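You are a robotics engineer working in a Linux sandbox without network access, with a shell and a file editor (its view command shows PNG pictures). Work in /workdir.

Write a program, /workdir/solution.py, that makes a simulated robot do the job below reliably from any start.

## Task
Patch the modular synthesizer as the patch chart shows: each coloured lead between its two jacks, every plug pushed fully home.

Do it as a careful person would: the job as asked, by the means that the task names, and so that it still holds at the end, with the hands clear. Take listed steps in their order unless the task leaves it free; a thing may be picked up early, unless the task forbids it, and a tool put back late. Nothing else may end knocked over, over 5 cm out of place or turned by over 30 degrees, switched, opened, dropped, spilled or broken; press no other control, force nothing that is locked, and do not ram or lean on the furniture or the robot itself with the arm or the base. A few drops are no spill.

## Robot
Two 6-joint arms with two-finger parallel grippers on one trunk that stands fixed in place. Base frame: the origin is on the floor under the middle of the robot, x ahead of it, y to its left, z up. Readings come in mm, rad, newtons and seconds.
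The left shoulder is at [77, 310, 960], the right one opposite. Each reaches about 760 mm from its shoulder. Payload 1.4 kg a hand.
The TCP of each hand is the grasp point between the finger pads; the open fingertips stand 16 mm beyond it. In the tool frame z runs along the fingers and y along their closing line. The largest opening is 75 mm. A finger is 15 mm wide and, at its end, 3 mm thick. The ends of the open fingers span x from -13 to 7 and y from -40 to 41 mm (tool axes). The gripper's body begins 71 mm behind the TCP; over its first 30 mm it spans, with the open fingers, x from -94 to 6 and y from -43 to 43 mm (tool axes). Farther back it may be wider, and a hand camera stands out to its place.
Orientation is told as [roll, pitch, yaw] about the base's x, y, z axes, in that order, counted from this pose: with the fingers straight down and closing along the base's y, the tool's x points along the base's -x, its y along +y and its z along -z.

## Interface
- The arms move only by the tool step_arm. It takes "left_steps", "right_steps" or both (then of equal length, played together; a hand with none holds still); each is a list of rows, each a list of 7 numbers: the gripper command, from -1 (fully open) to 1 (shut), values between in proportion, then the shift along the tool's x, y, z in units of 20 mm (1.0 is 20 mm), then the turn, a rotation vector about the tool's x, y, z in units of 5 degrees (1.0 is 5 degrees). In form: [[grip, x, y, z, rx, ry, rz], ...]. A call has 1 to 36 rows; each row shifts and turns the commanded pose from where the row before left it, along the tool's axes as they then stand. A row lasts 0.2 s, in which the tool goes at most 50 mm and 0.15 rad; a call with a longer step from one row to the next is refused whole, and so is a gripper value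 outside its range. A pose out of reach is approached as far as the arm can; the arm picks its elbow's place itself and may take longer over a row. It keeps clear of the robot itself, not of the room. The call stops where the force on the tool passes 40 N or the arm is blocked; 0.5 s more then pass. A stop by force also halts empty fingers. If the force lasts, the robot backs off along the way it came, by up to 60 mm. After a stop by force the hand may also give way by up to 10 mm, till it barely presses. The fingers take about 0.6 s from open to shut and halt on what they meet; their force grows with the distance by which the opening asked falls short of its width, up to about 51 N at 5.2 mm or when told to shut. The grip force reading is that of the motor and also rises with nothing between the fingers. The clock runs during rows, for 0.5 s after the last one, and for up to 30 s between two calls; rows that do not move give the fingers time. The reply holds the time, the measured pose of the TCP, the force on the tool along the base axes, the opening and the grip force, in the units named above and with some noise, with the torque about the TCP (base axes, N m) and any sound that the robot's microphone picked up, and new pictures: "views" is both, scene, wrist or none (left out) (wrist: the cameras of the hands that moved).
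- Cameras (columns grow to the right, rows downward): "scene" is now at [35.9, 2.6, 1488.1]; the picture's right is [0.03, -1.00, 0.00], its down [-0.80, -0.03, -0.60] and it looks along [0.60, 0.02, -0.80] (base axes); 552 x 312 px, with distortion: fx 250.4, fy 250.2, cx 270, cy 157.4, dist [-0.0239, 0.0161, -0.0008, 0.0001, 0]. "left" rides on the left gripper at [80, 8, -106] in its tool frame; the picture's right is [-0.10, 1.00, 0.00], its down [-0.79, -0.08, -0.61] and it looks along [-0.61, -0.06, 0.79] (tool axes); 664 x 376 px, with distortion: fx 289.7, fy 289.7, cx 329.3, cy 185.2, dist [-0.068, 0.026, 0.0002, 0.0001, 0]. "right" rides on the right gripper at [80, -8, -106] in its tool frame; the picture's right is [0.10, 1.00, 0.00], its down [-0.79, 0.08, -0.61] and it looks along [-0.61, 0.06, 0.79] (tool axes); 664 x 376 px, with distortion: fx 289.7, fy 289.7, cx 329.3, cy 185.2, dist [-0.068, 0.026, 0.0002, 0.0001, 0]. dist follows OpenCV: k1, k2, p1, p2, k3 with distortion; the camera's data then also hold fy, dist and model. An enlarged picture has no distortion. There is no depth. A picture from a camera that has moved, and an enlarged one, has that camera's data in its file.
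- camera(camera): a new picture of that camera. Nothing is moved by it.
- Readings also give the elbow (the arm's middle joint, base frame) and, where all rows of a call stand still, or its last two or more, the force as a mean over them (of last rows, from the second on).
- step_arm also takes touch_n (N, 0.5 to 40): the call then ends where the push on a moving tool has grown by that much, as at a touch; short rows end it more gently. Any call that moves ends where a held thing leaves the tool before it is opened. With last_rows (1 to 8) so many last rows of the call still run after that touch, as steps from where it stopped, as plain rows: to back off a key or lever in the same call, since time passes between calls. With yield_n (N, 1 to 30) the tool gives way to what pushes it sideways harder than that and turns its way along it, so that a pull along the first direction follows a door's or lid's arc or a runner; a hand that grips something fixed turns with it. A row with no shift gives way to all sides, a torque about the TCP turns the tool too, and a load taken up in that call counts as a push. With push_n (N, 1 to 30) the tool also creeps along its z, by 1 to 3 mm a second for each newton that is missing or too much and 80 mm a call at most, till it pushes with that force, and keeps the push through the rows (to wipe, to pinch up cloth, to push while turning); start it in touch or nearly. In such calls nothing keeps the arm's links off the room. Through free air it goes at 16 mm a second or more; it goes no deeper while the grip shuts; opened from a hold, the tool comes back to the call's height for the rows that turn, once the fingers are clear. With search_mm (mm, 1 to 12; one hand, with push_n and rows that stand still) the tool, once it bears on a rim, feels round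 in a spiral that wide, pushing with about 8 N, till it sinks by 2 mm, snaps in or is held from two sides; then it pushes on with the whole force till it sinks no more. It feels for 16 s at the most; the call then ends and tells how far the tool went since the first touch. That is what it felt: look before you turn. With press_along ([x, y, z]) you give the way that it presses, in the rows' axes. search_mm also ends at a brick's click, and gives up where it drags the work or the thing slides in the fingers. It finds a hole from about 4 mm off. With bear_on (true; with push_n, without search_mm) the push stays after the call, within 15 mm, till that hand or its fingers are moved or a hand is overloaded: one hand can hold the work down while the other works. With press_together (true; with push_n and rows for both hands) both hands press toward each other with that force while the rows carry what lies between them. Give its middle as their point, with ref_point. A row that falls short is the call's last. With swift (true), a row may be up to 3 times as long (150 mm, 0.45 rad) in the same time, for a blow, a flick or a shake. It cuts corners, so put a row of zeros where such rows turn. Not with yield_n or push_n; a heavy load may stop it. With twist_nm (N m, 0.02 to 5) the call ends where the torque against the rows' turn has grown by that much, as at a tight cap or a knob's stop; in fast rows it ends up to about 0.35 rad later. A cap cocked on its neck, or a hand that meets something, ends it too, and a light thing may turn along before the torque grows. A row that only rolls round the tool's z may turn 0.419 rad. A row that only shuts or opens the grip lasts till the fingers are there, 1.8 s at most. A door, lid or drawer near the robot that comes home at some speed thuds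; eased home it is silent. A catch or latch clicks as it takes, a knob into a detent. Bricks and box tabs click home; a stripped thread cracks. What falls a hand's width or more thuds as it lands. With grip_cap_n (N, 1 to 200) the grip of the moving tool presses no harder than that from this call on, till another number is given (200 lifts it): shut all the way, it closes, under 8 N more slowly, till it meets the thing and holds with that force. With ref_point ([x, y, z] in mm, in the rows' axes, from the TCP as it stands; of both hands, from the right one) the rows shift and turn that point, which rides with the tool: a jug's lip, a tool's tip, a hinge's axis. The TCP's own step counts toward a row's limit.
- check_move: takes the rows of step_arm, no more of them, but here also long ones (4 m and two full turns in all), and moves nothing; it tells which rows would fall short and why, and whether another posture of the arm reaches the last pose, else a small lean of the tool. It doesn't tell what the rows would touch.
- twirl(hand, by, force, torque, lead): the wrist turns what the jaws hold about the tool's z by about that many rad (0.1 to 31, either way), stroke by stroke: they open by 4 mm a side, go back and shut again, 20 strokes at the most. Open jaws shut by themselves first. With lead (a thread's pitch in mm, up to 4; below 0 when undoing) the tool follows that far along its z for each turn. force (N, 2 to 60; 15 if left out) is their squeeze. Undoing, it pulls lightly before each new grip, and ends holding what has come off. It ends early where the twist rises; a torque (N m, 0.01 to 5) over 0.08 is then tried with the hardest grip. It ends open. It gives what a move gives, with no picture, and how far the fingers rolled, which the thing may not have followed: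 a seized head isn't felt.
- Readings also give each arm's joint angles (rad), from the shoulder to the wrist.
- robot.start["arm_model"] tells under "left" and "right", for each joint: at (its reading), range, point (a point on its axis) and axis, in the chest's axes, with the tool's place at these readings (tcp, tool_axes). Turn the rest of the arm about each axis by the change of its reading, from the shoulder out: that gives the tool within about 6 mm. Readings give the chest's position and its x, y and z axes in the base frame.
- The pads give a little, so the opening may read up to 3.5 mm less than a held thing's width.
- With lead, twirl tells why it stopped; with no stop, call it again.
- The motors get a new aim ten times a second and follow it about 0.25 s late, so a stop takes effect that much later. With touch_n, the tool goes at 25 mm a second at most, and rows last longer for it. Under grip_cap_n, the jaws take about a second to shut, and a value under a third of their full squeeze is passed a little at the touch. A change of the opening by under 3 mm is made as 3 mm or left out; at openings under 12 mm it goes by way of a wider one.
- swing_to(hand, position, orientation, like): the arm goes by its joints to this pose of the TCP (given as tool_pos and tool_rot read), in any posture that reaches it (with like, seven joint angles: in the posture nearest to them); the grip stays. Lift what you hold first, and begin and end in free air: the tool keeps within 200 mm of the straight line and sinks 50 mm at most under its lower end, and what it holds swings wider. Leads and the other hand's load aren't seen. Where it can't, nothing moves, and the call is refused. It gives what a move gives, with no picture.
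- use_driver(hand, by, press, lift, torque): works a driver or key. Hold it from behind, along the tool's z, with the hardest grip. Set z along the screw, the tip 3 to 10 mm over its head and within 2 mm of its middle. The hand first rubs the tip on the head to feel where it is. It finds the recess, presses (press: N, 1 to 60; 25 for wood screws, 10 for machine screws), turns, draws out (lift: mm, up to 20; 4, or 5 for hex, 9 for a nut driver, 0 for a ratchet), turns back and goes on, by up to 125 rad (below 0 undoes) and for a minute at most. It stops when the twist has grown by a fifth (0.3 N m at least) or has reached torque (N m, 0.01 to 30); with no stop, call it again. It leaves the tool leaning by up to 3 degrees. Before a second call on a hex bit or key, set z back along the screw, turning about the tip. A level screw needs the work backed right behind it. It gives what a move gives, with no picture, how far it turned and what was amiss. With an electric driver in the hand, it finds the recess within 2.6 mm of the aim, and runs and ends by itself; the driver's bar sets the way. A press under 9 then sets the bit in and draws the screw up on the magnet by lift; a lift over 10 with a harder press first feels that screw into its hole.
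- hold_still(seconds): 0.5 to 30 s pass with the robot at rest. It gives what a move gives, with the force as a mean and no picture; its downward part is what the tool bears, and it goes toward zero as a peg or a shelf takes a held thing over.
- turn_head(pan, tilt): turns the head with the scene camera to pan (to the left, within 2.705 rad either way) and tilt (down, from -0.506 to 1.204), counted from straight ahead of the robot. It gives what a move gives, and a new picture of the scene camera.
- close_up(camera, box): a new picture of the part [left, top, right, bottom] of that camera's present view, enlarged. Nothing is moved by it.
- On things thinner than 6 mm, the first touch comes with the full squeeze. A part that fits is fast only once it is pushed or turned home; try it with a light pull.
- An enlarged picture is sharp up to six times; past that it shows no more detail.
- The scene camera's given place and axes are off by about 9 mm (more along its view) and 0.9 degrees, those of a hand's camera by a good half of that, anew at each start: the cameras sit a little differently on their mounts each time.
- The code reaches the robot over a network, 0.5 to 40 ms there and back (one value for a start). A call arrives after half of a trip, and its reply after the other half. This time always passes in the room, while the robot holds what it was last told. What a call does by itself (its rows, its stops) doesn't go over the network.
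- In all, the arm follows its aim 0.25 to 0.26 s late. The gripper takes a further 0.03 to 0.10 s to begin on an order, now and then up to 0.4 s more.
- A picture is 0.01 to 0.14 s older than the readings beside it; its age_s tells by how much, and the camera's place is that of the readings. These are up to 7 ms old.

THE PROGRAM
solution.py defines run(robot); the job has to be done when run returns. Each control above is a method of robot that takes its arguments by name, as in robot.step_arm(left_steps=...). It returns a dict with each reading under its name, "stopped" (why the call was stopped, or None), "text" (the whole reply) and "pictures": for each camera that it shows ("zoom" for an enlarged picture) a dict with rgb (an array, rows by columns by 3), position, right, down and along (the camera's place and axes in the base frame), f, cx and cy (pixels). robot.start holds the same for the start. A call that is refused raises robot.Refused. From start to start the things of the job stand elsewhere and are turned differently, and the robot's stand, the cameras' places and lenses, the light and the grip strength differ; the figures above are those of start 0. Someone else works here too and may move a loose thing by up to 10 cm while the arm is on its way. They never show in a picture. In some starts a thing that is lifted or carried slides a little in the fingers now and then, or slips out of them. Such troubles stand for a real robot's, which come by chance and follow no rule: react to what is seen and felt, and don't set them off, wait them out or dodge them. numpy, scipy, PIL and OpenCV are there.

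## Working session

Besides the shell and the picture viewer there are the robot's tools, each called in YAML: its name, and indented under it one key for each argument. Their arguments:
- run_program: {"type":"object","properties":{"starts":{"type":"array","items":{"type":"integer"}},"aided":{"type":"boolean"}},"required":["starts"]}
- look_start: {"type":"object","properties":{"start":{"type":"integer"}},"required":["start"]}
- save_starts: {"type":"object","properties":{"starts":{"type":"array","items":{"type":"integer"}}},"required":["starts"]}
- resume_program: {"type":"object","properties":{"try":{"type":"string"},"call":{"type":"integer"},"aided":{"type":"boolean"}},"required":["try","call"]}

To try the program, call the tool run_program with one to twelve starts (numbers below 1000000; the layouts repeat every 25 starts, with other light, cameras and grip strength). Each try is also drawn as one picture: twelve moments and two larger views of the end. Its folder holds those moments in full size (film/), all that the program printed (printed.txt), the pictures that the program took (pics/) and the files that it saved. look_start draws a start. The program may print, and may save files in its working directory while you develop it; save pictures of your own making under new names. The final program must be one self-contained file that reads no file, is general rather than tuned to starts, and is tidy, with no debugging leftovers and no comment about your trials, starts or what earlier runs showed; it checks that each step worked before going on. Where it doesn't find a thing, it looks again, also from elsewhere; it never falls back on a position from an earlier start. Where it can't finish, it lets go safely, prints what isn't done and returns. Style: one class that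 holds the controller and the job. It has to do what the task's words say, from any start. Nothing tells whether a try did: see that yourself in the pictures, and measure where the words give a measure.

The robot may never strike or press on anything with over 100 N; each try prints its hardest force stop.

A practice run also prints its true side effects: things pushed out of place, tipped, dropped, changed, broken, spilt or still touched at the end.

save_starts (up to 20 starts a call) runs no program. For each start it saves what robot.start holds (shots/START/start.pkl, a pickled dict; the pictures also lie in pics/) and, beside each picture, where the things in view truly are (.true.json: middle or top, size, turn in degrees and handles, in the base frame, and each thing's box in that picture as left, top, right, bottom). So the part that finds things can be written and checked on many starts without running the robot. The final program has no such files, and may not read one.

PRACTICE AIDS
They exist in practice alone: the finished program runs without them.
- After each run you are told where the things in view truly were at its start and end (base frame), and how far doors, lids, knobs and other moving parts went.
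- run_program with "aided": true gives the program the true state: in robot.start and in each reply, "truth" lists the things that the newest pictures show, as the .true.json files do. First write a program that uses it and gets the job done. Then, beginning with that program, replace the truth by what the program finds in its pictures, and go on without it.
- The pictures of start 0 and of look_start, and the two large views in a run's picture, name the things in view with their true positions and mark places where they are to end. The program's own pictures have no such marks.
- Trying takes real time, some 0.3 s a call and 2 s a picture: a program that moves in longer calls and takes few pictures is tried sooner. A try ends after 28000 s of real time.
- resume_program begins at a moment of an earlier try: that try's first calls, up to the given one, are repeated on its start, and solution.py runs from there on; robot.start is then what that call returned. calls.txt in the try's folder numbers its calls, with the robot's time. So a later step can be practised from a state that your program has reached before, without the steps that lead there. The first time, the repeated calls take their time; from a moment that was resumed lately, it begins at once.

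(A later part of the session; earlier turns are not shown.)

```bash
cd /workdir; for d in runs/021_*; do echo == $d; grep -E '##|held|STOPPED|snap' $d/printed.txt | sed -e 's/  */ /g' -e 's/\[ /[/g' -e 's/synth by [a-z]* \[[^]]*\] \[[^]]*\]//' | cut -c1-190; done
```

```text
== runs/021_start21
[40 t49] held foot [15.1 -0.5 3.5] rot [0.1 -3.5 0.2]
 ## touch reading pin [0.9 -83.1 30.3] [-1.4, 0.5, 1.2] [47 t52]  pin [0.7 -83.2 30.3] [-24.8 -83. 30.2] hd-0 pitch-0.1 TRUE [-25. -83. 30.] hd-1 tilt91 err [0.2 -0. 0.2]
 ## F4 reading pin [3.1 -82.6 31.2] [-6.8, -0.7, -3.2] [49 t53]  pin [1.8 -82.2 30.2] [-23.7 -82.1 30.2] hd-0 pitch-0.1 TRUE [-24. -82. 30.] hd0 tilt91 err [0.3 -0.1 0.2]
 ## F9 reading pin [9.8 -82.5 31.8] [-7.2, 0.2, -3.8] [51 t54]  pin [7. -82.1 30.1] [-18.5 -82.1 29.6] hd-0 pitch-1.2 TRUE [-19. -82. 29.] hd0 tilt92 err [0.5 -0.1 0.6]
 ## F11 reading pin [11.1 -82.6 32.1] [-9.6, -0.3, -4.3] [53 t55]  pin [7.6 -82.2 30.1] [-17.9 -82.1 29.5] hd-0 pitch-1.3 TRUE [-18. -82. 29.] hd-1 tilt92 err [0.1 -0.1 0.5]
 ## F0 reading pin [7.6 -81.6 30.5] [5.0, 0.5, -4.5] [55 t57]  pin [7.6 -82.2 30.1] [-17.9 -82. 29.7] hd-0 pitch-0.9 TRUE [-18. -82. 29.] hd-1 tilt92 err [0.1 -0. 0.7]
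 ## back reading pin [7.2 -80.1 30.3] [4.9, -0.5, -3.2] [57 t58]  pin [7.6 -82.2 30.2] [-17.9 -81.9 29.3] hd-1 pitch-1.9 TRUE [-18. -82. 29.] hd-1 tilt93 err [0.1 0.1 0.3]
 ## pull4 reading pin [-9.5 -83.7 26.6] [0.3, 0.2, -1.2] [59 t60]  pin [-9.5 -85.1 26.2] [-35. -85. 26.7] hd-0 pitch1.1 TRUE [-36. -85. 26.] hd-1 tilt90 err [1. 0. 0.7]
[60 t60] held foot [14.9 -0.5 3.6] rot [-0. -3. 0.2]
 ## touch reading pin [0.4 -82.9 29.6] [-1.7, 1.6, 1.2] [69 t63]  pin [0.4 -81.5 29.9] [-25.1 -81.5 30. ] hd0 pitch0.3 TRUE [-25. -82. 29.] hd0 tilt91 err [-0.1 0.5 1. ]
 ## F4 reading pin [4.1 -83.9 30.6] [-5.8, -0.4, -1.7] [71 t64]  pin [2.7 -82.1 30. ] [-22.8 -82.1 30.2] hd0 pitch0.3 TRUE [-23. -82. 29.] hd0 tilt91 err [0.2 -0.1 1.2]
 ## F9 reading pin [9.9 -84. 31.2] [-8.6, -1.8, -2.7] [73 t66]  pin [7.2 -82.1 30. ] [-18.3 -82. 29.7] hd-0 pitch-0.7 TRUE [-19. -82. 29.] hd-1 tilt92 err [0.7 -0. 0.7]
 ## F11 reading pin [10.7 -83.9 31.8] [-10.7, -1.1, -2.1] [75 t66]  pin [7.4 -82.1 30. ] [-18.1 -82. 29.7] hd-0 pitch-0.8 TRUE [-18. -82. 29.] hd-1 tilt92 err [-0.1 0. 0.7]
 ## F0 reading pin [7. -81.5 30.2] [5.3, 0.8, -1.9] [77 t68]  pin [7.4 -82.1 30. ] [-18.1 -82. 29.7] hd-0 pitch-0.7 TRUE [-18. -82. 29.] hd-1 tilt92 err [-0.1 0. 0.7]
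 ## back reading pin [6.8 -81.4 29.9] [0.6, -0.5, -3.7] [79 t69]  pin [7.4 -82.2 30.2] [-18.1 -82. 29.3] hd-0 pitch-1.9 TRUE [-18. -82. 29.] hd-1 tilt94 err [-0.1 0. 0.3]
 ## pull4 reading pin [6.8 -81.6 30.3] [3.9, 0.9, -6.7] [81 t71]  pin [7.4 -82.1 30.2] [-18.1 -82. 29.4] hd-0 pitch-1.9 TRUE [-18. -82. 29.] hd-1 tilt94 err [-0.1 0. 0.4]
 ## pull7 reading pin [-6.4 -84. 27.5] [1.2, 0.6, -0.6] [83 t73]  pin [-5.5 -83.3 27.5] [-31. -83.3 27.8] hd0 pitch0.7 TRUE [-31. -83. 27.] hd0 tilt91 err [-0. -0.3 0.8]
[84 t73] held foot [14.8 -0.5 3.6] rot [0.3 -3.4 0.3]
 ## touch reading pin [0. -83.1 28.5] [-7.6, -0.1, 1.6] [91 t76]  pin [-0.4 -81.9 28.1] [-25.9 -82. 28.6] hd0 pitch1.2 TRUE [-26. -82. 28.] hd0 tilt90 err [0.1 0. 0.6]
 ## F4 reading pin [1.6 -83.4 29.8] [-6.3, 0.0, 1.9] [93 t76]  pin [0. -81.8 28.6] [-25.5 -82. 29.2] hd0 pitch1.1 TRUE [-26. -82. 28.] hd0 tilt90 err [0.5 -0. 1.2]
 ## F9 reading pin [10.2 -83.6 32.3] [-6.7, -0.1, -2.6] [95 t78]  pin [7. -82.1 30.3] [-18.5 -82.2 30.2] hd0 pitch-0.2 TRUE [-18. -82. 30.] hd0 tilt91 err [-0.5 -0.2 0.2]
 ## F11 reading pin [11.8 -83.5 32.5] [-15.8, -3.1, -2.5] [97 t79]  pin [8.1 -82.1 30.2] [-17.4 -82.1 30. ] hd-0 pitch-0.4 TRUE [-17. -82. 29.] hd-1 tilt92 err [-0.4 -0.1 1. ]
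 ## F0 reading pin [8.5 -83. 31. ] [1.9, 1.6, -2.7] [99 t80]  pin [8.1 -82.1 30.2] [-17.4 -82.2 30.1] hd0 pitch-0.1 TRUE [-17. -82. 29.] hd0 tilt91 err [-0.4 -0.2 1.1]
 ## back reading pin [7.7 -81.3 31. ] [6.3, 0.9, -2.8] [101 t81]  pin [8.1 -82.2 30.3] [-17.4 -82.1 29.7] hd-0 pitch-1.2 TRUE [-17. -82. 29.] hd-1 tilt92 err [-0.4 -0.1 0.7]
 ## pull4 reading pin [6.9 -81.3 31. ] [3.4, -0.1, -3.0] [103 t83]  pin [7.3 -82.1 30.2] [-18.2 -82. 29.7] hd-0 pitch-1.2 TRUE [-18. -82. 29.] hd-1 tilt92 err [-0.2 -0. 0.7]
 ## pull7 reading pin [-11.9 -85. 24.4] [0.3, -0.5, -0.2] [105 t85]  pin [-11.8 -85. 23.6] [-37.2 -85. 24.6] hd0 pitch2.5 TRUE [-37. -85. 24.] hd0 tilt89 err [-0.2 -0. 0.6]
[106 t85] held foot [14.6 -0.5 3.7] rot [0.2 -2.6 0.3]
 ## touch reading pin [0.7 -82.4 30.2] [-2.7, -0.2, -0.4] [117 t89]  pin [1. -82.5 29.8] [-24.5 -82.6 29.9] hd0 pitch0.3 TRUE [-24. -83. 29.] hd0 tilt92 err [-0.5 0.4 0.9]
 ## F4 reading pin [5. -82.5 31. ] [1.2, 2.7, -0.9] [119 t90]  pin [3.8 -82.2 29.9] [-21.7 -82.3 29.9] hd0 pitch0.0 TRUE [-22. -82. 29.] hd0 tilt92 err [0.3 -0.3 0.9]
 ## F9 reading pin [9.1 -82.5 31.9] [-4.5, 0.8, 0.9] [121 t92]  pin [6.5 -82.1 30. ] [-19. -82.3 29.7] hd0 pitch-0.6 TRUE [-19. -82. 29.] hd0 tilt93 err [0. -0.3 0.7]
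 STOPPED 122 stopped in row 2 (right hand): the arm was blocked; the commanded pose is now the measured one
 ## F11 reading pin [6.6 -82. 30.3] [0.2, 0.8, -0.6] [123 t93]  pin [6.8 -82.2 30. ] [-18.7 -82.3 29.7] hd0 pitch-0.6 TRUE [-19. -82. 29.] hd0 tilt93 err [0.3 -0.3 0.7]
 ## F0 reading pin [6.9 -82.4 30.7] [6.3, 2.7, -2.9] [125 t95]  pin [6.8 -82.2 30. ] [-18.7 -82.3 29.7] hd0 pitch-0.7 TRUE [-19. -82. 29.] hd0 tilt93 err [0.3 -0.3 0.7]
 ## back reading pin [5.8 -80.6 30.8] [7.6, 0.7, -4.2] [127 t96]  pin [6.7 -82.2 30.2] [-18.7 -82.2 29.4] hd0 pitch-1.7 TRUE [-19. -82. 29.] hd0 tilt94 err [0.3 -0.2 0.4]
 ## pull4 reading pin [5.9 -80.8 30.8] [4.0, 1.1, -4.9] [129 t98]  pin [6.7 -82.2 30.2] [-18.8 -82.1 29.4] hd-0 pitch-1.9 TRUE [-19. -82. 28.] hd-1 tilt94 err [0.2 -0.1 1.4]
 ## pull7 reading pin [-6.3 -84.2 28.8] [-0.7, -1.0, -1.8] [131 t99]  pin [-4.8 -85.9 28.3] [-30.3 -85.9 28.5] hd0 pitch0.4 TRUE [-30. -86. 28.] hd-1 tilt92 err [-0.3 0.1 0.5]
[132 t99] held foot [14.7 -0.5 3.6] rot [0.3 -3.2 0.3]
 ## touch reading pin [0.2 -82. 30. ] [-3.2, -2.0, -0.1] [145 t104]  pin [-0.2 -80.6 30.5] [-25.7 -80.8 30.8] hd0 pitch0.8 TRUE [-25. -81. 30.] hd0 tilt91 err [-0.7 0.2 0.8]
 ## F4 reading pin [4.6 -84.5 30.9] [-8.3, -0.9, -1.1] [147 t106]  pin [2.8 -82.1 30.1] [-22.7 -82.2 30.1] hd0 pitch-0.0 TRUE [-22. -82. 29.] hd-1 tilt91 err [-0.7 -0.2 1.1]
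 ## F9 reading pin [10. -84.2 31.6] [-8.1, -2.4, -4.1] [149 t107]  pin [6.9 -82.1 30.2] [-18.6 -82.1 29.8] hd0 pitch-0.9 TRUE [-18. -82. 29.] hd-1 tilt92 err [-0.6 -0.1 0.8]
 ## F11 reading pin [11.1 -84.4 32. ] [-7.6, 0.8, -3.4] [151 t108]  pin [7.1 -82.1 30.2] [-18.4 -82.1 29.8] hd-0 pitch-0.8 TRUE [-19. -82. 29.] hd-1 tilt92 err [0.6 -0.1 0.8]
 ## F0 reading pin [7.4 -83.4 30.2] [-3.3, -0.5, -1.0] [153 t109]  pin [7.1 -82.1 30.1] [-18.4 -82.1 29.9] hd-0 pitch-0.6 TRUE [-19. -82. 29.] hd-1 tilt92 err [0.6 -0.1 0.9]
 ## back reading pin [6.8 -82. 30.3] [5.7, 0.4, -3.7] [155 t110]  pin [7.1 -82.1 30.2] [-18.4 -82. 29.6] hd-0 pitch-1.2 TRUE [-19. -82. 29.] hd-1 tilt93 err [0.6 -0. 0.6]
 ## pull4 reading pin [6.4 -82. 30.2] [1.1, -2.7, -3.3] [157 t112]  pin [6.8 -82.1 30.2] [-18.7 -82. 29.4] hd-0 pitch-1.8 TRUE [-18. -82. 29.] hd-1 tilt93 err [-0.7 0. 0.4]
 ## pull7 reading pin [-5.5 -83.7 28. ] [2.3, 0.0, -1.9] [159 t114]  pin [-5.4 -83.5 27.9] [-30.9 -83.5 28.3] hd-0 pitch1.0 TRUE [-31. -83. 28.] hd-1 tilt90 err [0.1 -0.5 0.3]
[160 t114] held foot [14.8 -0.6 3.6] rot [0.2 -3.3 0. ]
 ## touch reading pin [-1.5 -82.3 29. ] [-1.3, 0.0, 0.5] [173 t119]  pin [-1.5 -82.1 28.9] [-27. -82.3 29.7] hd0 pitch1.7 TRUE [-27. -82. 29.] hd0 tilt89 err [0. -0.3 0.7]
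 ## F4 reading pin [5.4 -82.6 30.7] [-0.5, 0.1, -1.5] [175 t120]  pin [4. -82.3 30.1] [-21.5 -82.4 30.6] hd0 pitch1.2 TRUE [-22. -82. 30.] hd0 tilt90 err [0.5 -0.4 0.6]
 ## F9 reading pin [8.8 -82.8 31.7] [-6.1, -0.1, -4.5] [177 t121]  pin [5.9 -82.3 30.3] [-19.6 -82.4 30.6] hd0 pitch0.7 TRUE [-20. -82. 30.] hd0 tilt91 err [0.4 -0.4 0.6]
 ## F11 reading pin [12. -82.8 31.7] [-10.3, -0.3, -2.8] [179 t122]  pin [8.4 -82.3 30.1] [-17.1 -82.4 30.2] hd0 pitch0.2 TRUE [-17. -82. 30.] hd0 tilt91 err [-0.1 -0.4 0.2]
 ## F0 reading pin [8.3 -80.7 30.1] [1.1, 0.0, -1.5] [181 t124]  pin [8.5 -82.3 30.1] [-17. -82.4 30.2] hd0 pitch0.3 TRUE [-17. -82. 30.] hd0 tilt91 err [-0. -0.4 0.2]
 ## back reading pin [7.7 -80.6 30.3] [6.6, 2.2, -5.0] [183 t125]  pin [8.4 -82.3 30.2] [-17.1 -82.3 29.8] hd0 pitch-0.8 TRUE [-17. -82. 29.] hd0 tilt92 err [-0.1 -0.3 0.8]
 ## pull4 reading pin [6.8 -80.7 30.1] [5.0, -0.3, -3.9] [185 t127]  pin [7.6 -82.3 30.2] [-17.9 -82.2 29.8] hd-0 pitch-0.8 TRUE [-18. -82. 29.] hd-1 tilt92 err [0.1 -0.2 0.8]
 ## pull7 reading pin [-11.6 -83. 24. ] [2.6, 1.2, -0.9] [187 t128]  pin [-11.6 -83.6 23.7] [-37.1 -83.7 25.1] hd0 pitch3.0 TRUE [-37. -83. 24.] hd0 tilt88 err [-0.1 -0.7 1.1]
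[188 t128] held foot [14.8 -0.5 3.6] rot [0.3 -2.7 0.2]
 ## touch reading pin [0.2 -83. 31.4] [-2.7, -0.2, 0.3] [197 t132]  pin [0.3 -82.7 31. ] [-25.2 -82.7 31.2] hd0 pitch0.4 TRUE [-25. -83. 30.] hd-1 tilt92 err [-0.2 0.3 1.2]
 ## F4 reading pin [1.8 -82.5 31.5] [-8.1, -2.9, -0.3] [199 t133]  pin [0.7 -82.5 30.7] [-24.8 -82.6 30.8] hd0 pitch0.4 TRUE [-25. -83. 30.] hd0 tilt91 err [0.2 0.4 0.8]
 ## F9 reading pin [3.6 -83.1 32.5] [-8.6, -0.6, -2.3] [201 t134]  pin [0.7 -82.5 30.6] [-24.8 -82.7 30.8] hd0 pitch0.4 TRUE [-25. -83. 30.] hd0 tilt91 err [0.2 0.3 0.8]
 ## F11 reading pin [10.6 -83.2 32. ] [-10.2, -0.9, -3.8] [203 t135]  pin [6.9 -82.2 29.9] [-18.6 -82.3 29.6] hd0 pitch-0.8 TRUE [-19. -82. 29.] hd0 tilt93 err [0.4 -0.3 0.6]
 ## F0 reading pin [7. -82. 30.7] [5.6, 1.4, -3.0] [205 t137]  pin [6.9 -82.2 29.9] [-18.6 -82.3 29.6] hd0 pitch-0.7 TRUE [-19. -82. 29.] hd0 tilt93 err [0.4 -0.3 0.6]
 ## back reading pin [6.4 -80.6 30.6] [7.3, 1.6, -5.9] [207 t138]  pin [6.8 -82.2 30.1] [-18.7 -82.2 29.3] hd0 pitch-1.8 TRUE [-19. -82. 28.] hd0 tilt94 err [0.3 -0.2 1.3]
 ## pull4 reading pin [6.2 -80.8 30.7] [6.5, 1.7, -7.4] [209 t139]  pin [6.7 -82.2 30.1] [-18.8 -82.2 29.3] hd-0 pitch-1.8 TRUE [-18. -82. 28.] hd-1 tilt94 err [-0.8 -0.2 1.3]
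 ## pull7 reading pin [-11.4 -85.3 27.2] [-0.6, -0.8, -0.5] [211 t141]  pin [-10.9 -86.3 26.8] [-36.4 -86.4 27.5] hd0 pitch1.5 TRUE [-37. -86. 27.] hd0 tilt91 err [0.6 -0.4 0.5]
== runs/021_start3
[40 t49] held foot [15.6 0.9 3.9] rot [-0.1 -3.9 -0.5]
 ## touch reading pin [0.1 -83.3 28.2] [-1.9, -1.5, 0.9] [47 t52]  pin [0. -83.3 28.5] [-25.5 -83.3 28.6] hd-0 pitch0.2 TRUE [-26. -84. 29.] hd0 tilt90 err [0.5 0.7 -0.4]
 ## F4 reading pin [5.1 -82.8 30.5] [-5.7, -1.1, 0.4] [49 t53]  pin [3.7 -81.9 29.8] [-21.8 -81.8 29.5] hd-0 pitch-0.6 TRUE [-23. -82. 30.] hd0 tilt91 err [1.2 0.2 -0.5]
 ## F9 reading pin [8.4 -83.6 31.6] [-9.4, -1.4, -0.8] [51 t54]  pin [5.4 -81.9 29.8] [-20.1 -81.7 29.3] hd-0 pitch-0.9 TRUE [-22. -82. 29.] hd-1 tilt91 err [1.9 0.3 0.3]
 ## F11 reading pin [9.2 -84. 31.9] [-9.9, -0.1, 0.4] [53 t55]  pin [5.6 -81.9 29.8] [-19.9 -81.7 29.4] hd-1 pitch-0.9 TRUE [-22. -82. 29.] hd-1 tilt91 err [2.1 0.3 0.4]
 ## F0 reading pin [7.1 -80.7 30.2] [2.6, 2.3, -0.8] [55 t57]  pin [7.9 -82. 29.8] [-17.6 -81.8 29.3] hd-0 pitch-1.2 TRUE [-19. -82. 29.] hd-1 tilt91 err [1.4 0.2 0.3]
 ## back reading pin [6.3 -79.4 30.2] [6.1, 1.2, -2.1] [57 t58]  pin [7.9 -82. 29.9] [-17.6 -81.7 29. ] hd-1 pitch-1.9 TRUE [-19. -82. 29.] hd-1 tilt92 err [1.4 0.3 0. ]
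 ## pull4 reading pin [5.1 -79.6 30.2] [4.0, 1.1, -2.2] [59 t60]  pin [6.6 -82. 29.9] [-18.9 -81.7 29. ] hd-1 pitch-2.1 TRUE [-21. -82. 29.] hd-1 tilt92 err [2.1 0.3 -0. ]
 ## pull7 reading pin [-10.7 -84.4 23.1] [-1.6, -0.1, 0.0] [61 t61]  pin [-10.3 -85.2 22.7] [-35.8 -85.2 23.3] hd0 pitch1.2 TRUE [-36. -86. 23.] hd0 tilt89 err [0.2 0.8 0.3]
[62 t61] held foot [15.5 0.8 4. ] rot [-0.1 -3.6 -0.6]
 ## touch reading pin [1.6 -82.2 29.3] [-2.7, -0.1, -0.3] [69 t64]  pin [1.6 -82.4 29. ] [-23.9 -82.4 29. ] hd0 pitch-0.2 TRUE [-24. -83. 29.] hd0 tilt91 err [0.1 0.6 -0. ]
 ## F4 reading pin [4.8 -82.9 30.9] [-7.3, -2.9, -1.6] [71 t65]  pin [3.4 -82.2 29.9] [-22.1 -82.2 29.8] hd0 pitch-0.1 TRUE [-24. -83. 30.] hd0 tilt91 err [1.9 0.8 -0.2]
 ## F9 reading pin [8.2 -83.8 31.9] [-7.7, -0.7, 1.4] [73 t67]  pin [5.3 -82.2 29.8] [-20.2 -82.1 29.5] hd-0 pitch-0.7 TRUE [-22. -82. 29.] hd0 tilt91 err [1.8 -0.1 0.5]
 ## F11 reading pin [11.4 -84. 32.7] [-8.7, -1.4, -2.9] [75 t68]  pin [7.8 -82.2 29.9] [-17.7 -82. 29.4] hd-0 pitch-1.1 TRUE [-19. -82. 29.] hd0 tilt92 err [1.3 -0. 0.4]
 ## F0 reading pin [7.5 -80.7 30.5] [0.3, -0.3, -3.4] [77 t69]  pin [8. -82.2 29.8] [-17.5 -82.1 29.4] hd-0 pitch-1.0 TRUE [-19. -83. 29.] hd0 tilt92 err [1.5 0.9 0.4]
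 ## back reading pin [6.7 -79.5 30.7] [6.3, 2.0, -3.6] [79 t70]  pin [8. -82.2 29.9] [-17.5 -82. 29.2] hd-0 pitch-1.6 TRUE [-19. -82. 29.] hd0 tilt92 err [1.5 -0. 0.2]
 ## pull4 reading pin [6.5 -79.5 30.6] [4.7, 0.3, -3.0] [81 t72]  pin [8. -82.2 29.9] [-17.5 -81.9 29.1] hd-1 pitch-1.9 TRUE [-19. -82. 29.] hd-1 tilt92 err [1.5 0.1 0.1]
 ## pull7 reading pin [-6.6 -83.4 28.6] [2.7, 1.6, -1.9] [83 t74]  pin [-6.5 -84.2 27.7] [-32. -84.3 28. ] hd0 pitch0.7 TRUE [-33. -85. 28.] hd0 tilt90 err [1. 0.7 0. ]
[84 t74] held foot [17. 0.9 3.5] rot [-0.5 -4.8 -1. ]
 ## touch reading pin [0.4 -81.8 30.1] [-2.7, -2.0, -0.8] [97 t79]  pin [0.2 -80.7 30.9] [-25.3 -80.8 30.9] hd0 pitch0.0 TRUE [-28. -81. 32.] hd1 tilt89 err [2.7 0.2 -1.1]
 ## F4 reading pin [3.8 -82.6 31.6] [-4.1, -0.3, 1.0] [99 t80]  pin [2. -80.5 31.8] [-23.5 -80.5 31.7] hd0 pitch-0.1 TRUE [-26. -81. 32.] hd1 tilt90 err [2.5 0.5 -0.3]
 ## F9 reading pin [5.6 -83.4 32.9] [-8.5, -1.0, 1.1] [101 t82]  pin [2. -80.5 31.8] [-23.5 -80.5 31.7] hd0 pitch-0.2 TRUE [-26. -81. 33.] hd1 tilt90 err [2.5 0.5 -1.3]
 ## F11 reading pin [6.2 -83.8 33. ] [-10.5, -1.4, 0.7] [103 t83]  pin [2. -80.5 31.8] [-23.5 -80.4 31.7] hd-0 pitch-0.2 TRUE [-26. -81. 32.] hd0 tilt90 err [2.5 0.6 -0.3]
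 ## F0 reading pin [0.8 -81.8 30.4] [2.5, 2.0, 0.0] [105 t84]  pin [0.6 -80.4 31. ] [-24.9 -80.5 31.1] hd0 pitch0.2 TRUE [-28. -81. 32.] hd1 tilt89 err [3.1 0.5 -0.9]
 ## back reading pin [-7.7 -85. 25.8] [4.1, 2.7, -1.5] [107 t85]  pin [-7.7 -85.6 26. ] [-33.2 -85.6 26.4] hd0 pitch0.9 TRUE [-36. -86. 27.] hd1 tilt89 err [2.8 0.4 -0.6]
[108 t85] held foot [16.3 0.7 3.8] rot [-0.4 -4.5 -1.1]
 ## touch reading pin [1. -82.7 28.9] [-4.5, -3.3, 0.8] [117 t89]  pin [1. -83.4 29.2] [-24.5 -83.4 29. ] hd0 pitch-0.6 TRUE [-26. -84. 29.] hd1 tilt90 err [1.5 0.6 -0. ]
 ## F4 reading pin [6.1 -83.2 30.5] [-7.2, -2.9, -0.5] [119 t90]  pin [4.6 -82.3 29.7] [-20.8 -82.2 29.3] hd-0 pitch-1.0 TRUE [-23. -83. 30.] hd0 tilt91 err [2.2 0.8 -0.7]
 ## F9 reading pin [8.9 -84. 31.7] [-3.8, 2.1, 0.6] [121 t92]  pin [5.8 -82.3 29.8] [-19.7 -82.1 29.2] hd-0 pitch-1.4 TRUE [-22. -83. 30.] hd0 tilt91 err [2.3 0.9 -0.8]
 ## F11 reading pin [12. -84.6 32. ] [-7.5, -0.6, -2.2] [123 t92]  pin [8.4 -82.4 29.8] [-17.1 -82.1 29.1] hd-1 pitch-1.7 TRUE [-19. -83. 29.] hd0 tilt92 err [1.9 0.9 0.1]
 ## F0 reading pin [8.3 -81.6 30.1] [4.8, 2.0, -2.5] [125 t94]  pin [8.4 -82.4 29.8] [-17.1 -82.1 29. ] hd-1 pitch-1.8 TRUE [-19. -83. 29.] hd0 tilt91 err [1.9 0.9 -0. ]
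 ## back reading pin [7.2 -79.9 30. ] [5.0, 0.0, -1.9] [127 t95]  pin [8.4 -82.4 29.8] [-17.1 -82. 28.8] hd-1 pitch-2.4 TRUE [-19. -83. 29.] hd0 tilt92 err [1.9 1. -0.2]
 ## pull4 reading pin [5.4 -79.9 29.9] [1.2, -0.9, -3.3] [129 t97]  pin [6.7 -82.4 29.9] [-18.8 -82. 28.8] hd-1 pitch-2.5 TRUE [-21. -83. 29.] hd0 tilt92 err [2.2 1. -0.2]
< truncated lines 99-164 >
... -1.1, -0.7] [144 t102]  pin [3.4 83.2 30. ] [-22.1 83.6 30.8] hd-1 pitch1.9 TRUE [-22. 83. 30.] hd-2 tilt90 err [-0.1 0.6 0.8]
 ## F0 reading pin [4.3 85. 30.1] [2.4, -0.9, 0.0] [146 t104]  pin [3.4 83.3 30.1] [-22.1 83.6 30.9] hd-1 pitch1.9 TRUE [-22. 83. 30.] hd-2 tilt90 err [-0.1 0.6 0.9]
 ## back reading pin [2.4 83.2 30.3] [3.7, -1.0, -1.3] [148 t104]  pin [2.7 83.2 30. ] [-22.8 83.5 30.5] hd-1 pitch1.1 TRUE [-23. 83. 30.] hd-1 tilt91 err [0.2 0.5 0.5]
 ## pull4 reading pin [-8.3 86.4 27.5] [-0.3, -0.6, -0.9] [150 t106]  pin [-9.1 84.4 27.4] [-34.6 84.8 28.9] hd-1 pitch3.3 TRUE [-35. 85. 28.] hd-2 tilt89 err [0.4 -0.2 0.9]
[151 t106] held foot [17.2 0.3 2.1] rot [0.4 -1.2 0.8]
 ## touch reading pin [-0.4 85.5 29.3] [-3.4, 0.9, -0.2] [166 t112]  pin [-0.6 85.5 29.1] [-26.1 85.5 29.3] hd-0 pitch0.5 TRUE [-26. 85. 28.] hd-1 tilt92 err [-0.1 0.5 1.3]
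 ## F4 reading pin [1.1 86.5 30.5] [-6.6, 0.3, -0.1] [168 t113]  pin [-0.6 85.4 29.2] [-26.1 85.5 29.4] hd-0 pitch0.4 TRUE [-26. 85. 28.] hd-1 tilt92 err [-0.1 0.5 1.4]
 ## F9 reading pin [6.4 85.4 32.6] [-10.6, 0.4, -1.1] [170 t114]  pin [3.8 83.2 30.2] [-21.7 83.3 30.1] hd-0 pitch-0.3 TRUE [-22. 83. 29.] hd-1 tilt92 err [0.3 0.3 1.1]
 STOPPED 171 stopped in row 2 (left hand): the arm was blocked; the commanded pose is now the measured one
 ## F11 reading pin [7.8 83.9 30.7] [0.9, -1.7, -1.2] [172 t116]  pin [6.4 83.3 30.2] [-19.1 83.1 29.7] hd0 pitch-1.0 TRUE [-18. 83. 29.] hd-1 tilt93 err [-1.1 0.1 0.7]
 ## F0 reading pin [6.7 81.4 30.4] [-0.9, 0.5, 0.0] [174 t117]  pin [6.5 83.2 30.1] [-19. 83.1 29.7] hd0 pitch-1.0 TRUE [-18. 83. 29.] hd-1 tilt93 err [-1. 0.1 0.7]
 ## back reading pin [6.6 80.9 31.2] [4.9, -1.7, -3.5] [176 t118]  pin [6.4 83.3 30.2] [-19.1 83. 29.4] hd1 pitch-1.8 TRUE [-18. 83. 29.] hd0 tilt94 err [-1.1 0. 0.4]
 ## pull4 reading pin [6.4 81.1 31. ] [3.3, -0.4, -4.5] [178 t120]  pin [6.4 83.3 30.2] [-19.1 83. 29.4] hd1 pitch-2.0 TRUE [-18. 83. 28.] hd0 tilt94 err [-1.1 -0. 1.4]
 ## pull7 reading pin [-6.6 84.7 26.1] [-1.3, -0.6, -1.0] [180 t121]  pin [-8. 84. 25.3] [-33.5 84.1 25.8] hd-0 pitch1.1 TRUE [-33. 84. 25.] hd-1 tilt91 err [-0.5 0.1 0.8]
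[181 t121] held foot [17.3 0.2 2.1] rot [0.4 -1.3 0.7]
 ## touch reading pin [0.5 83.1 28.6] [-5.5, 1.4, 1.6] [192 t126]  pin [-0.2 81.5 29.3] [-25.7 81.6 29.8] hd-0 pitch1.2 TRUE [-25. 82. 29.] hd-1 tilt91 err [-0.7 -0.4 0.8]
 ## F4 reading pin [5.4 85.7 30.4] [-7.3, 2.5, 0.0] [194 t126]  pin [3.6 83.1 30. ] [-21.9 83.1 30.2] hd0 pitch0.6 TRUE [-21. 83. 29.] hd-1 tilt91 err [-0.9 0.1 1.2]
 ## F9 reading pin [10.1 86.8 32.1] [-8.3, 1.6, -1.7] [196 t128]  pin [5.9 83.4 30.5] [-19.6 83.2 30.6] hd0 pitch0.3 TRUE [-18. 83. 29.] hd-1 tilt92 err [-1.6 0.2 1.6]
 ## F11 reading pin [11.7 86.9 32.1] [-11.0, 2.2, -0.5] [198 t129]  pin [7. 83.3 30.3] [-18.5 83.1 30.3] hd0 pitch0.1 TRUE [-17. 83. 29.] hd-1 tilt92 err [-1.5 0.1 1.3]
 ## F0 reading pin [7.6 82.8 30. ] [4.1, -0.8, 0.5] [200 t130]  pin [7.6 83.1 30. ] [-17.9 83. 30. ] hd0 pitch0.1 TRUE [-17. 83. 29.] hd-1 tilt92 err [-0.9 -0. 1. ]
 ## back reading pin [7.1 82.3 30.6] [7.2, -0.5, -2.3] [202 t131]  pin [7.4 83.2 30.1] [-18.1 83. 29.7] hd0 pitch-1.0 TRUE [-17. 83. 29.] hd-1 tilt93 err [-1.1 -0. 0.7]
 ## pull4 reading pin [6.9 82.2 30.7] [6.0, 0.0, -3.8] [204 t133]  pin [7.3 83.2 30.2] [-18.2 82.9 29.6] hd1 pitch-1.3 TRUE [-18. 83. 29.] hd0 tilt93 err [-0.2 -0.1 0.6]
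 ## pull7 reading pin [-9.8 85.3 26.1] [-1.9, 0.6, 0.3] [206 t135]  pin [-10.1 84.5 26. ] [-35.6 84.5 26.9] hd-0 pitch2.0 TRUE [-35. 85. 26.] hd-1 tilt90 err [-0.6 -0.5 0.9]
[207 t135] held foot [17.2 0.3 2.1] rot [0.4 -1.3 1. ]
 ## touch reading pin [-0.5 81.5 29.5] [-6.0, 4.0, 1.0] [220 t140]  pin [-0.7 81.1 30.6] [-26.2 81.2 31. ] hd-0 pitch0.9 TRUE [-26. 81. 30.] hd-2 tilt91 err [-0.2 0.2 1. ]
 ## F4 reading pin [2.8 84.9 30.8] [-1.2, -2.1, -1.7] [222 t141]  pin [1.1 83.2 30.5] [-24.4 83.2 30.9] hd-0 pitch0.9 TRUE [-24. 83. 30.] hd-1 tilt91 err [-0.4 0.2 0.9]
 ## F9 reading pin [7.3 85.9 31.8] [-6.4, 1.1, -3.3] [224 t142]  pin [4.7 83.3 30.1] [-20.8 83.3 30.3] hd0 pitch0.4 TRUE [-20. 84. 29.] hd-1 tilt91 err [-0.8 -0.7 1.3]
 STOPPED 225 stopped in row 2 (left hand): the arm was blocked; the commanded pose is now the measured one
 ## F11 reading pin [6.8 84.2 29.6] [0.4, -1.2, -2.8] [226 t143]  pin [6.8 83.2 30. ] [-18.7 83.2 30. ] hd0 pitch0.0 TRUE [-18. 83. 29.] hd-1 tilt92 err [-0.7 0.2 1. ]
 ## F0 reading pin [6.2 82.8 29.8] [1.9, -0.5, -3.4] [228 t145]  pin [6.7 83.3 30. ] [-18.8 83.3 30.3] hd0 pitch0.8 TRUE [-18. 83. 30.] hd-1 tilt91 err [-0.8 0.3 0.3]
 ## back reading pin [5.8 81.3 30.7] [5.5, -2.1, -3.9] [230 t146]  pin [6.6 83.3 30.1] [-18.9 83.1 30. ] hd0 pitch-0.3 TRUE [-19. 83. 29.] hd-1 tilt92 err [0.1 0.1 1. ]
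 ## pull4 reading pin [4.1 81. 30. ] [4.9, 1.5, -1.0] [232 t147]  pin [5.2 83.3 30.1] [-20.3 83.1 30. ] hd0 pitch-0.2 TRUE [-20. 83. 29.] hd-1 tilt92 err [-0.3 0.1 1. ]
 ## pull7 reading pin [-8.2 82.1 28.1] [2.8, -2.0, -1.3] [234 t149]  pin [-8.3 81.8 28.1] [-33.8 82. 29. ] hd-0 pitch2.0 TRUE [-33. 82. 28.] hd-2 tilt90 err [-0.8 -0. 1. ]
== runs/021_start8
[40 t49] held foot [16.3 0.1 3.3] rot [0.3 -3.6 0.3]
 ## touch reading pin [1. 82.5 30.6] [-2.4, 1.2, -0.2] [47 t52]  pin [0.9 82.6 30.6] [-24.6 82.5 30.5] hd0 pitch-0.0 TRUE [-25. 82. 30.] hd0 tilt92 err [0.4 0.5 0.5]
 ## F4 reading pin [4.8 83.1 30.9] [-6.8, 3.4, -1.0] [49 t53]  pin [3.8 82.9 30.1] [-21.7 82.7 30. ] hd0 pitch-0.2 TRUE [-22. 82. 29.] hd0 tilt92 err [0.3 0.7 1. ]
 ## F9 reading pin [10. 83.1 31.6] [-4.4, -1.6, -1.4] [51 t54]  pin [7.2 82.9 30.1] [-18.3 82.6 29.7] hd1 pitch-0.9 TRUE [-19. 82. 29.] hd0 tilt92 err [0.7 0.6 0.7]
 ## F11 reading pin [11.2 83.3 32. ] [-9.2, 0.4, -0.1] [53 t56]  pin [7.7 82.9 30.1] [-17.8 82.6 29.7] hd1 pitch-1.1 TRUE [-18. 82. 29.] hd0 tilt93 err [0.2 0.6 0.7]
 ## F0 reading pin [6.5 81.1 30.5] [1.3, -0.1, -1.5] [55 t57]  pin [7.7 82.9 30.1] [-17.8 82.6 29.8] hd1 pitch-0.7 TRUE [-18. 82. 29.] hd0 tilt92 err [0.2 0.6 0.8]
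 ## back reading pin [6. 80.5 31. ] [4.8, -2.4, -3.5] [57 t58]  pin [7.7 82.9 30.2] [-17.8 82.5 29.5] hd1 pitch-1.5 TRUE [-18. 82. 29.] hd1 tilt93 err [0.2 0.5 0.5]
 ## pull4 reading pin [5.9 80.4 30.9] [2.8, -1.7, -2.5] [59 t60]  pin [7.5 82.9 30.2] [-18. 82.4 29.5] hd1 pitch-1.7 TRUE [-18. 82. 29.] hd1 tilt93 err [0. 0.4 0.5]
 ## pull7 reading pin [-7.3 81.1 26.7] [-1.5, -0.8, -1.8] [61 t62]  pin [-7.4 81.3 26.4] [-32.9 81.3 27. ] hd0 pitch1.2 TRUE [-32. 81. 26.] hd0 tilt91 err [-0.9 0.3 1. ]
[62 t62] held foot [16.2 0.2 3.4] rot [-0. -3.3 0.4]
 ## touch reading pin [-0.8 84.3 27.8] [-4.4, 2.0, 0.6] [71 t65]  pin [-1. 84. 28.2] [-26.5 83.9 29. ] hd0 pitch1.8 TRUE [-25. 83. 28.] hd0 tilt90 err [-1.5 0.9 1. ]
 ## F4 reading pin [3.3 83.6 30.7] [-7.6, 2.5, -0.8] [73 t66]  pin [0.4 83.4 29.5] [-25.1 83.3 30.3] hd0 pitch1.8 TRUE [-22. 83. 30.] hd0 tilt90 err [-3.1 0.3 0.3]
 ## F9 reading pin [10.6 84. 31.4] [-9.3, 1.8, -1.8] [75 t67]  pin [8.3 82.9 30.1] [-17.2 82.7 30.3] hd1 pitch0.4 TRUE [-17. 82. 29.] hd0 tilt92 err [-0.2 0.7 1.3]
 ## F11 reading pin [11.4 84.1 31.4] [-12.4, 1.7, -2.1] [77 t68]  pin [8.4 83. 30.2] [-17.1 82.7 30.3] hd1 pitch0.3 TRUE [-17. 82. 29.] hd0 tilt92 err [-0.1 0.7 1.3]
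 ## F0 reading pin [7.9 82.5 30.6] [3.5, -1.9, -2.8] [79 t70]  pin [8.2 83. 30.2] [-17.3 82.7 30.6] hd1 pitch0.8 TRUE [-17. 82. 30.] hd0 tilt91 err [-0.3 0.7 0.6]
 ## back reading pin [6.5 80.9 30.5] [4.4, -1.0, -1.9] [81 t71]  pin [8.5 82.9 30.2] [-17. 82.5 30.2] hd1 pitch0.0 TRUE [-17. 82. 29.] hd1 tilt92 err [-0. 0.5 1.2]
 ## pull4 reading pin [6.4 80.9 30.7] [3.9, -0.2, -2.9] [83 t73]  pin [8.3 83. 30.2] [-17.2 82.4 30. ] hd1 pitch-0.5 TRUE [-17. 82. 29.] hd1 tilt92 err [-0.2 0.4 1. ]
 ## pull7 reading pin [-10.5 84.2 25.2] [-1.3, 1.6, -1.2] [85 t74]  pin [-10.2 83.7 25. ] [-35.6 83.8 26.2] hd-0 pitch2.6 TRUE [-35. 84. 25.] hd-1 tilt89 err [-0.6 -0.2 1.2]
[86 t74] held foot [16.2 0.3 3.4] rot [0.3 -3.5 0.7]
 ## touch reading pin [0. 82.3 29.3] [-3.8, 2.4, 1.4] [95 t78]  pin [0.4 82.2 29.7] [-25.1 82.1 30.1] hd0 pitch0.9 TRUE [-24. 82. 29.] hd0 tilt91 err [-1.1 0.1 1.1]
 ## F4 reading pin [4.9 83.3 31.2] [0.2, -3.3, -1.4] [97 t79]  pin [3.6 83.1 30.2] [-21.9 83. 30.3] hd0 pitch0.3 TRUE [-21. 83. 29.] hd-1 tilt92 err [-0.9 0. 1.3]
 ## F9 reading pin [9.8 84. 31.3] [-8.2, 1.1, -1.0] [99 t80]  pin [7.2 83.1 30.2] [-18.3 83. 29.9] hd0 pitch-0.6 TRUE [-19. 83. 29.] hd0 tilt92 err [0.7 -0. 0.9]
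 ## F11 reading pin [10.9 83.9 31.5] [-6.7, -0.6, 0.2] [101 t82]  pin [7.6 83.1 30.3] [-17.9 83. 30. ] hd0 pitch-0.6 TRUE [-18. 83. 29.] hd0 tilt92 err [0.1 -0. 1. ]
 ## F0 reading pin [6.5 81.3 30.7] [6.8, -4.9, -2.2] [103 t83]  pin [7.7 83.1 30.2] [-17.8 82.9 30. ] hd0 pitch-0.5 TRUE [-18. 83. 29.] hd0 tilt92 err [0.2 -0.1 1. ]
 ## back reading pin [5.9 80.9 30.7] [5.7, -1.5, -3.7] [105 t84]  pin [7.7 83.1 30.3] [-17.8 82.8 29.8] hd1 pitch-1.1 TRUE [-18. 82. 29.] hd0 tilt93 err [0.2 0.8 0.8]
 ## pull4 reading pin [5.7 80.8 30.9] [4.6, -1.1, -2.6] [107 t86]  pin [7.5 83.1 30.4] [-18. 82.7 29.6] hd1 pitch-1.6 TRUE [-18. 82. 29.] hd0 tilt93 err [0. 0.7 0.6]
 ## pull7 reading pin [5.5 80.9 30.8] [4.3, -0.8, -4.8] [109 t88]  pin [7.5 83.1 30.3] [-18. 82.7 29.6] hd1 pitch-1.6 TRUE [-17. 82. 29.] hd0 tilt93 err [-1. 0.7 0.6]
 ## pull10 reading pin [-12.1 85.7 27.2] [-0.8, -1.4, -1.7] [111 t89]  pin [-12. 85.9 26.6] [-37.5 86.1 27.5] hd-0 pitch2.0 TRUE [-37. 86. 26.] hd-1 tilt90 err [-0.5 0.1 1.5]
[112 t89] held foot [16.2 0.2 3.4] rot [-0.1 -3.7 0.5]
 ## touch reading pin [-0.7 81.3 30.5] [-3.6, 2.3, 0.1] [127 t96]  pin [-0.4 81.2 30.8] [-25.9 81.3 30.7] hd-0 pitch-0.3 TRUE [-25. 81. 30.] hd-1 tilt92 err [-0.9 0.3 0.7]
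 ## F4 reading pin [4.1 83.4 30.6] [-5.9, 3.6, -3.5] [129 t96]  pin [2.6 83.1 30.2] [-22.9 83. 29.9] hd0 pitch-0.7 TRUE [-22. 83. 29.] hd0 tilt92 err [-0.9 -0. 0.9]
 ## F9 reading pin [9.1 83.5 31.3] [-6.2, -0.3, -1.7] [131 t98]  pin [6.7 83. 30.3] [-18.8 82.8 29.7] hd1 pitch-1.5 TRUE [-18. 82. 29.] hd0 tilt93 err [-0.8 0.8 0.7]
 ## F11 reading pin [9.6 83.8 31.4] [-10.8, 2.0, -1.0] [133 t99]  pin [6.9 83. 30.3] [-18.6 82.8 29.6] hd0 pitch-1.5 TRUE [-18. 83. 29.] hd0 tilt93 err [-0.6 -0.2 0.6]
 ## F0 reading pin [5.3 81. 30.2] [0.2, 1.3, -2.9] [135 t100]  pin [6.9 83. 30.3] [-18.6 82.8 29.7] hd1 pitch-1.4 TRUE [-18. 82. 29.] hd0 tilt93 err [-0.6 0.8 0.7]
 ## back reading pin [4.9 80.8 30.5] [5.9, -1.5, -2.9] [137 t101]  pin [6.8 83. 30.4] [-18.7 82.7 29.4] hd1 pitch-2.2 TRUE [-18. 82. 29.] hd0 tilt94 err [-0.7 0.7 0.4]
 ## pull4 reading pin [4.9 80.9 30.3] [0.6, 1.7, -3.5] [139 t103]  pin [6.8 83.1 30.4] [-18.7 82.6 29.3] hd1 pitch-2.5 TRUE [-18. 82. 29.] hd1 tilt94 err [-0.7 0.6 0.3]
 ## pull7 reading pin [-9.8 82.1 26.5] [-1.1, -0.2, -0.7] [141 t105]  pin [-9.8 82. 26.5] [-35.3 82.2 26.8] hd-0 pitch0.6 TRUE [-35. 82. 26.] hd-1 tilt91 err [-0.3 0.2 0.8]
[142 t105] held foot [16.1 0.1 3.4] rot [-0.2 -3.2 0.3]
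 ## touch reading pin [1.1 83.5 30.9] [-3.2, 1.6, 0.0] [153 t109]  pin [0. 82.8 31.3] [-25.5 82.8 31.5] hd-0 pitch0.4 TRUE [-25. 82. 30.] hd0 tilt92 err [-0.5 0.8 1.5]
 ## F4 reading pin [6.7 84.3 30.3] [-5.5, 1.3, -1.3] [155 t110]  pin [4.3 82.9 30.1] [-21.2 82.9 30.2] hd0 pitch0.1 TRUE [-21. 83. 29.] hd0 tilt92 err [-0.2 -0.1 1.2]
 ## F9 reading pin [10. 84.5 31.2] [-5.9, 0.0, -2.7] [157 t111]  pin [6.6 82.9 30.2] [-18.9 82.8 30. ] hd0 pitch-0.4 TRUE [-18. 83. 29.] hd0 tilt93 err [-0.9 -0.2 1. ]
 ## F11 reading pin [11.4 84.6 31.3] [-7.9, 0.2, -0.4] [159 t112]  pin [7.3 82.9 30.1] [-18.2 82.7 29.9] hd0 pitch-0.5 TRUE [-18. 82. 29.] hd0 tilt93 err [-0.2 0.7 0.9]
 ## F0 reading pin [6.7 81.9 30.1] [2.7, -1.1, -0.6] [161 t114]  pin [7.4 82.9 30.1] [-18.1 82.7 29.9] hd0 pitch-0.5 TRUE [-18. 83. 29.] hd0 tilt93 err [-0.1 -0.3 0.9]
 ## back reading pin [6.4 81.6 30.6] [6.6, -2.4, -3.2] [163 t115]  pin [7.3 82.9 30.2] [-18.2 82.7 29.5] hd1 pitch-1.5 TRUE [-18. 82. 29.] hd0 tilt94 err [-0.2 0.7 0.5]
 ## pull4 reading pin [6.2 81.6 30.2] [3.9, -1.2, -2.4] [165 t116]  pin [7.3 82.9 30.2] [-18.2 82.6 29.5] hd1 pitch-1.5 TRUE [-18. 82. 29.] hd0 tilt94 err [-0.2 0.6 0.5]
 ## pull7 reading pin [-11.2 82.3 25.8] [0.1, 0.5, -0.2] [167 t118]  pin [-12.2 81.6 25.4] [-37.6 81.8 26.1] hd-0 pitch1.6 TRUE [-37. 81. 25.] hd-1 tilt91 err [-0.6 0.8 1.1]
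[168 t118] held foot [16. 0.1 3.4] rot [-0.2 -3.3 0.3]
 ## touch reading pin [-0.2 83.3 27. ] [-5.9, 5.0, 1.1] [177 t122]  pin [-0.9 81.4 27.8] [-26.4 81.6 28.7] hd-0 pitch1.9 TRUE [-26. 82. 27.] hd-1 tilt90 err [-0.4 -0.4 1.7]
 ## F4 reading pin [1.6 84.3 27.6] [-7.9, 3.3, 2.4] [179 t123]  pin [-0.9 81.6 27.4] [-26.3 81.8 28.3] hd-1 pitch2.1 TRUE [-26. 82. 27.] hd-1 tilt90 err [-0.3 -0.2 1.3]
 ## F9 reading pin [3.2 84.6 28.6] [-8.3, -1.3, 1.0] [181 t124]  pin [-0.9 81.6 27.5] [-26.4 81.8 28.4] hd-1 pitch2.1 TRUE [-26. 82. 27.] hd-1 tilt90 err [-0.4 -0.2 1.4]
 ## F11 reading pin [3.9 84.8 28.7] [-10.9, -0.5, 0.3] [183 t125]  pin [-0.9 81.6 27.4] [-26.3 81.8 28.3] hd-0 pitch2.0 TRUE [-26. 82. 27.] hd-1 tilt90 err [-0.3 -0.2 1.3]
 ## F0 reading pin [0.2 83.5 27.6] [-1.4, 1.2, -0.1] [185 t127]  pin [-0.9 81.5 27.6] [-26.4 81.7 28.6] hd-0 pitch2.1 TRUE [-26. 81. 27.] hd-1 tilt90 err [-0.4 0.7 1.6]
 ## back reading pin [-8.5 85.6 24.5] [2.2, -1.5, -0.8] [187 t128]  pin [-8.9 85.7 24.2] [-34.3 85.7 25.5] hd0 pitch2.8 TRUE [-33. 85. 24.] hd0 tilt89 err [-1.3 0.7 1.5]
[188 t128] held foot [16. 0.1 3.4] rot [-0.1 -3.8 0.3]
 ## touch reading pin [0.7 83.3 30.5] [-5.9, 6.3, 0.6] [193 t130]  pin [-0.6 82.2 31.6] [-26.1 82.4 31.4] hd-0 pitch-0.2 TRUE [-25. 82. 30.] hd0 tilt92 err [-1.1 0.4 1.4]
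 ## F4 reading pin [5.3 85.5 30.1] [-1.9, -0.6, -0.2] [195 t131]  pin [2.8 82.9 30.3] [-22.7 83. 30.1] hd-0 pitch-0.5 TRUE [-22. 83. 29.] hd0 tilt92 err [-0.7 -0. 1.1]
 ## F9 reading pin [10.6 85.8 30.9] [-9.9, 2.0, -1.5] [197 t132]  pin [6.8 82.9 30.3] [-18.7 82.8 29.8] hd0 pitch-1.1 TRUE [-18. 83. 29.] hd0 tilt93 err [-0.7 -0.2 0.8]
 ## F11 reading pin [11.6 85.9 31.3] [-10.3, 0.9, -2.2] [199 t133]  pin [7.1 82.9 30.3] [-18.4 82.8 29.8] hd0 pitch-1.2 TRUE [-18. 83. 29.] hd0 tilt93 err [-0.4 -0.2 0.8]
 ## F0 reading pin [7. 83.3 29.6] [-2.9, 2.8, -1.8] [201 t134]  pin [7.1 82.9 30.3] [-18.4 82.8 30. ] hd0 pitch-0.5 TRUE [-18. 83. 29.] hd0 tilt92 err [-0.4 -0.2 1. ]
 ## back reading pin [6.8 83.1 30.1] [4.4, -1.6, -1.0] [203 t135]  pin [7.1 82.9 30.3] [-18.4 82.7 29.7] hd0 pitch-1.4 TRUE [-18. 82. 29.] hd0 tilt93 err [-0.4 0.7 0.7]
 ## pull4 reading pin [6.4 82.9 30.2] [1.8, 1.0, -2.0] [205 t137]  pin [7. 82.9 30.4] [-18.5 82.6 29.6] hd1 pitch-1.8 TRUE [-18. 82. 29.] hd0 tilt94 err [-0.5 0.6 0.6]
 ## pull7 reading pin [6.1 82.7 30.1] [2.8, 1.4, -2.4] [207 t139]  pin [6.9 82.9 30.4] [-18.6 82.5 29.6] hd1 pitch-1.9 TRUE [-18. 82. 29.] hd1 tilt94 err [-0.6 0.5 0.6]
 ## pull10 reading pin [-7.8 86.4 23.1] [4.1, -3.2, -2.5] [209 t141]  pin [-9.4 84. 22.7] [-34.9 84.3 23. ] hd-1 pitch0.7 TRUE [-34. 84. 22.] hd-1 tilt91 err [-0.9 0.3 1. ]
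```

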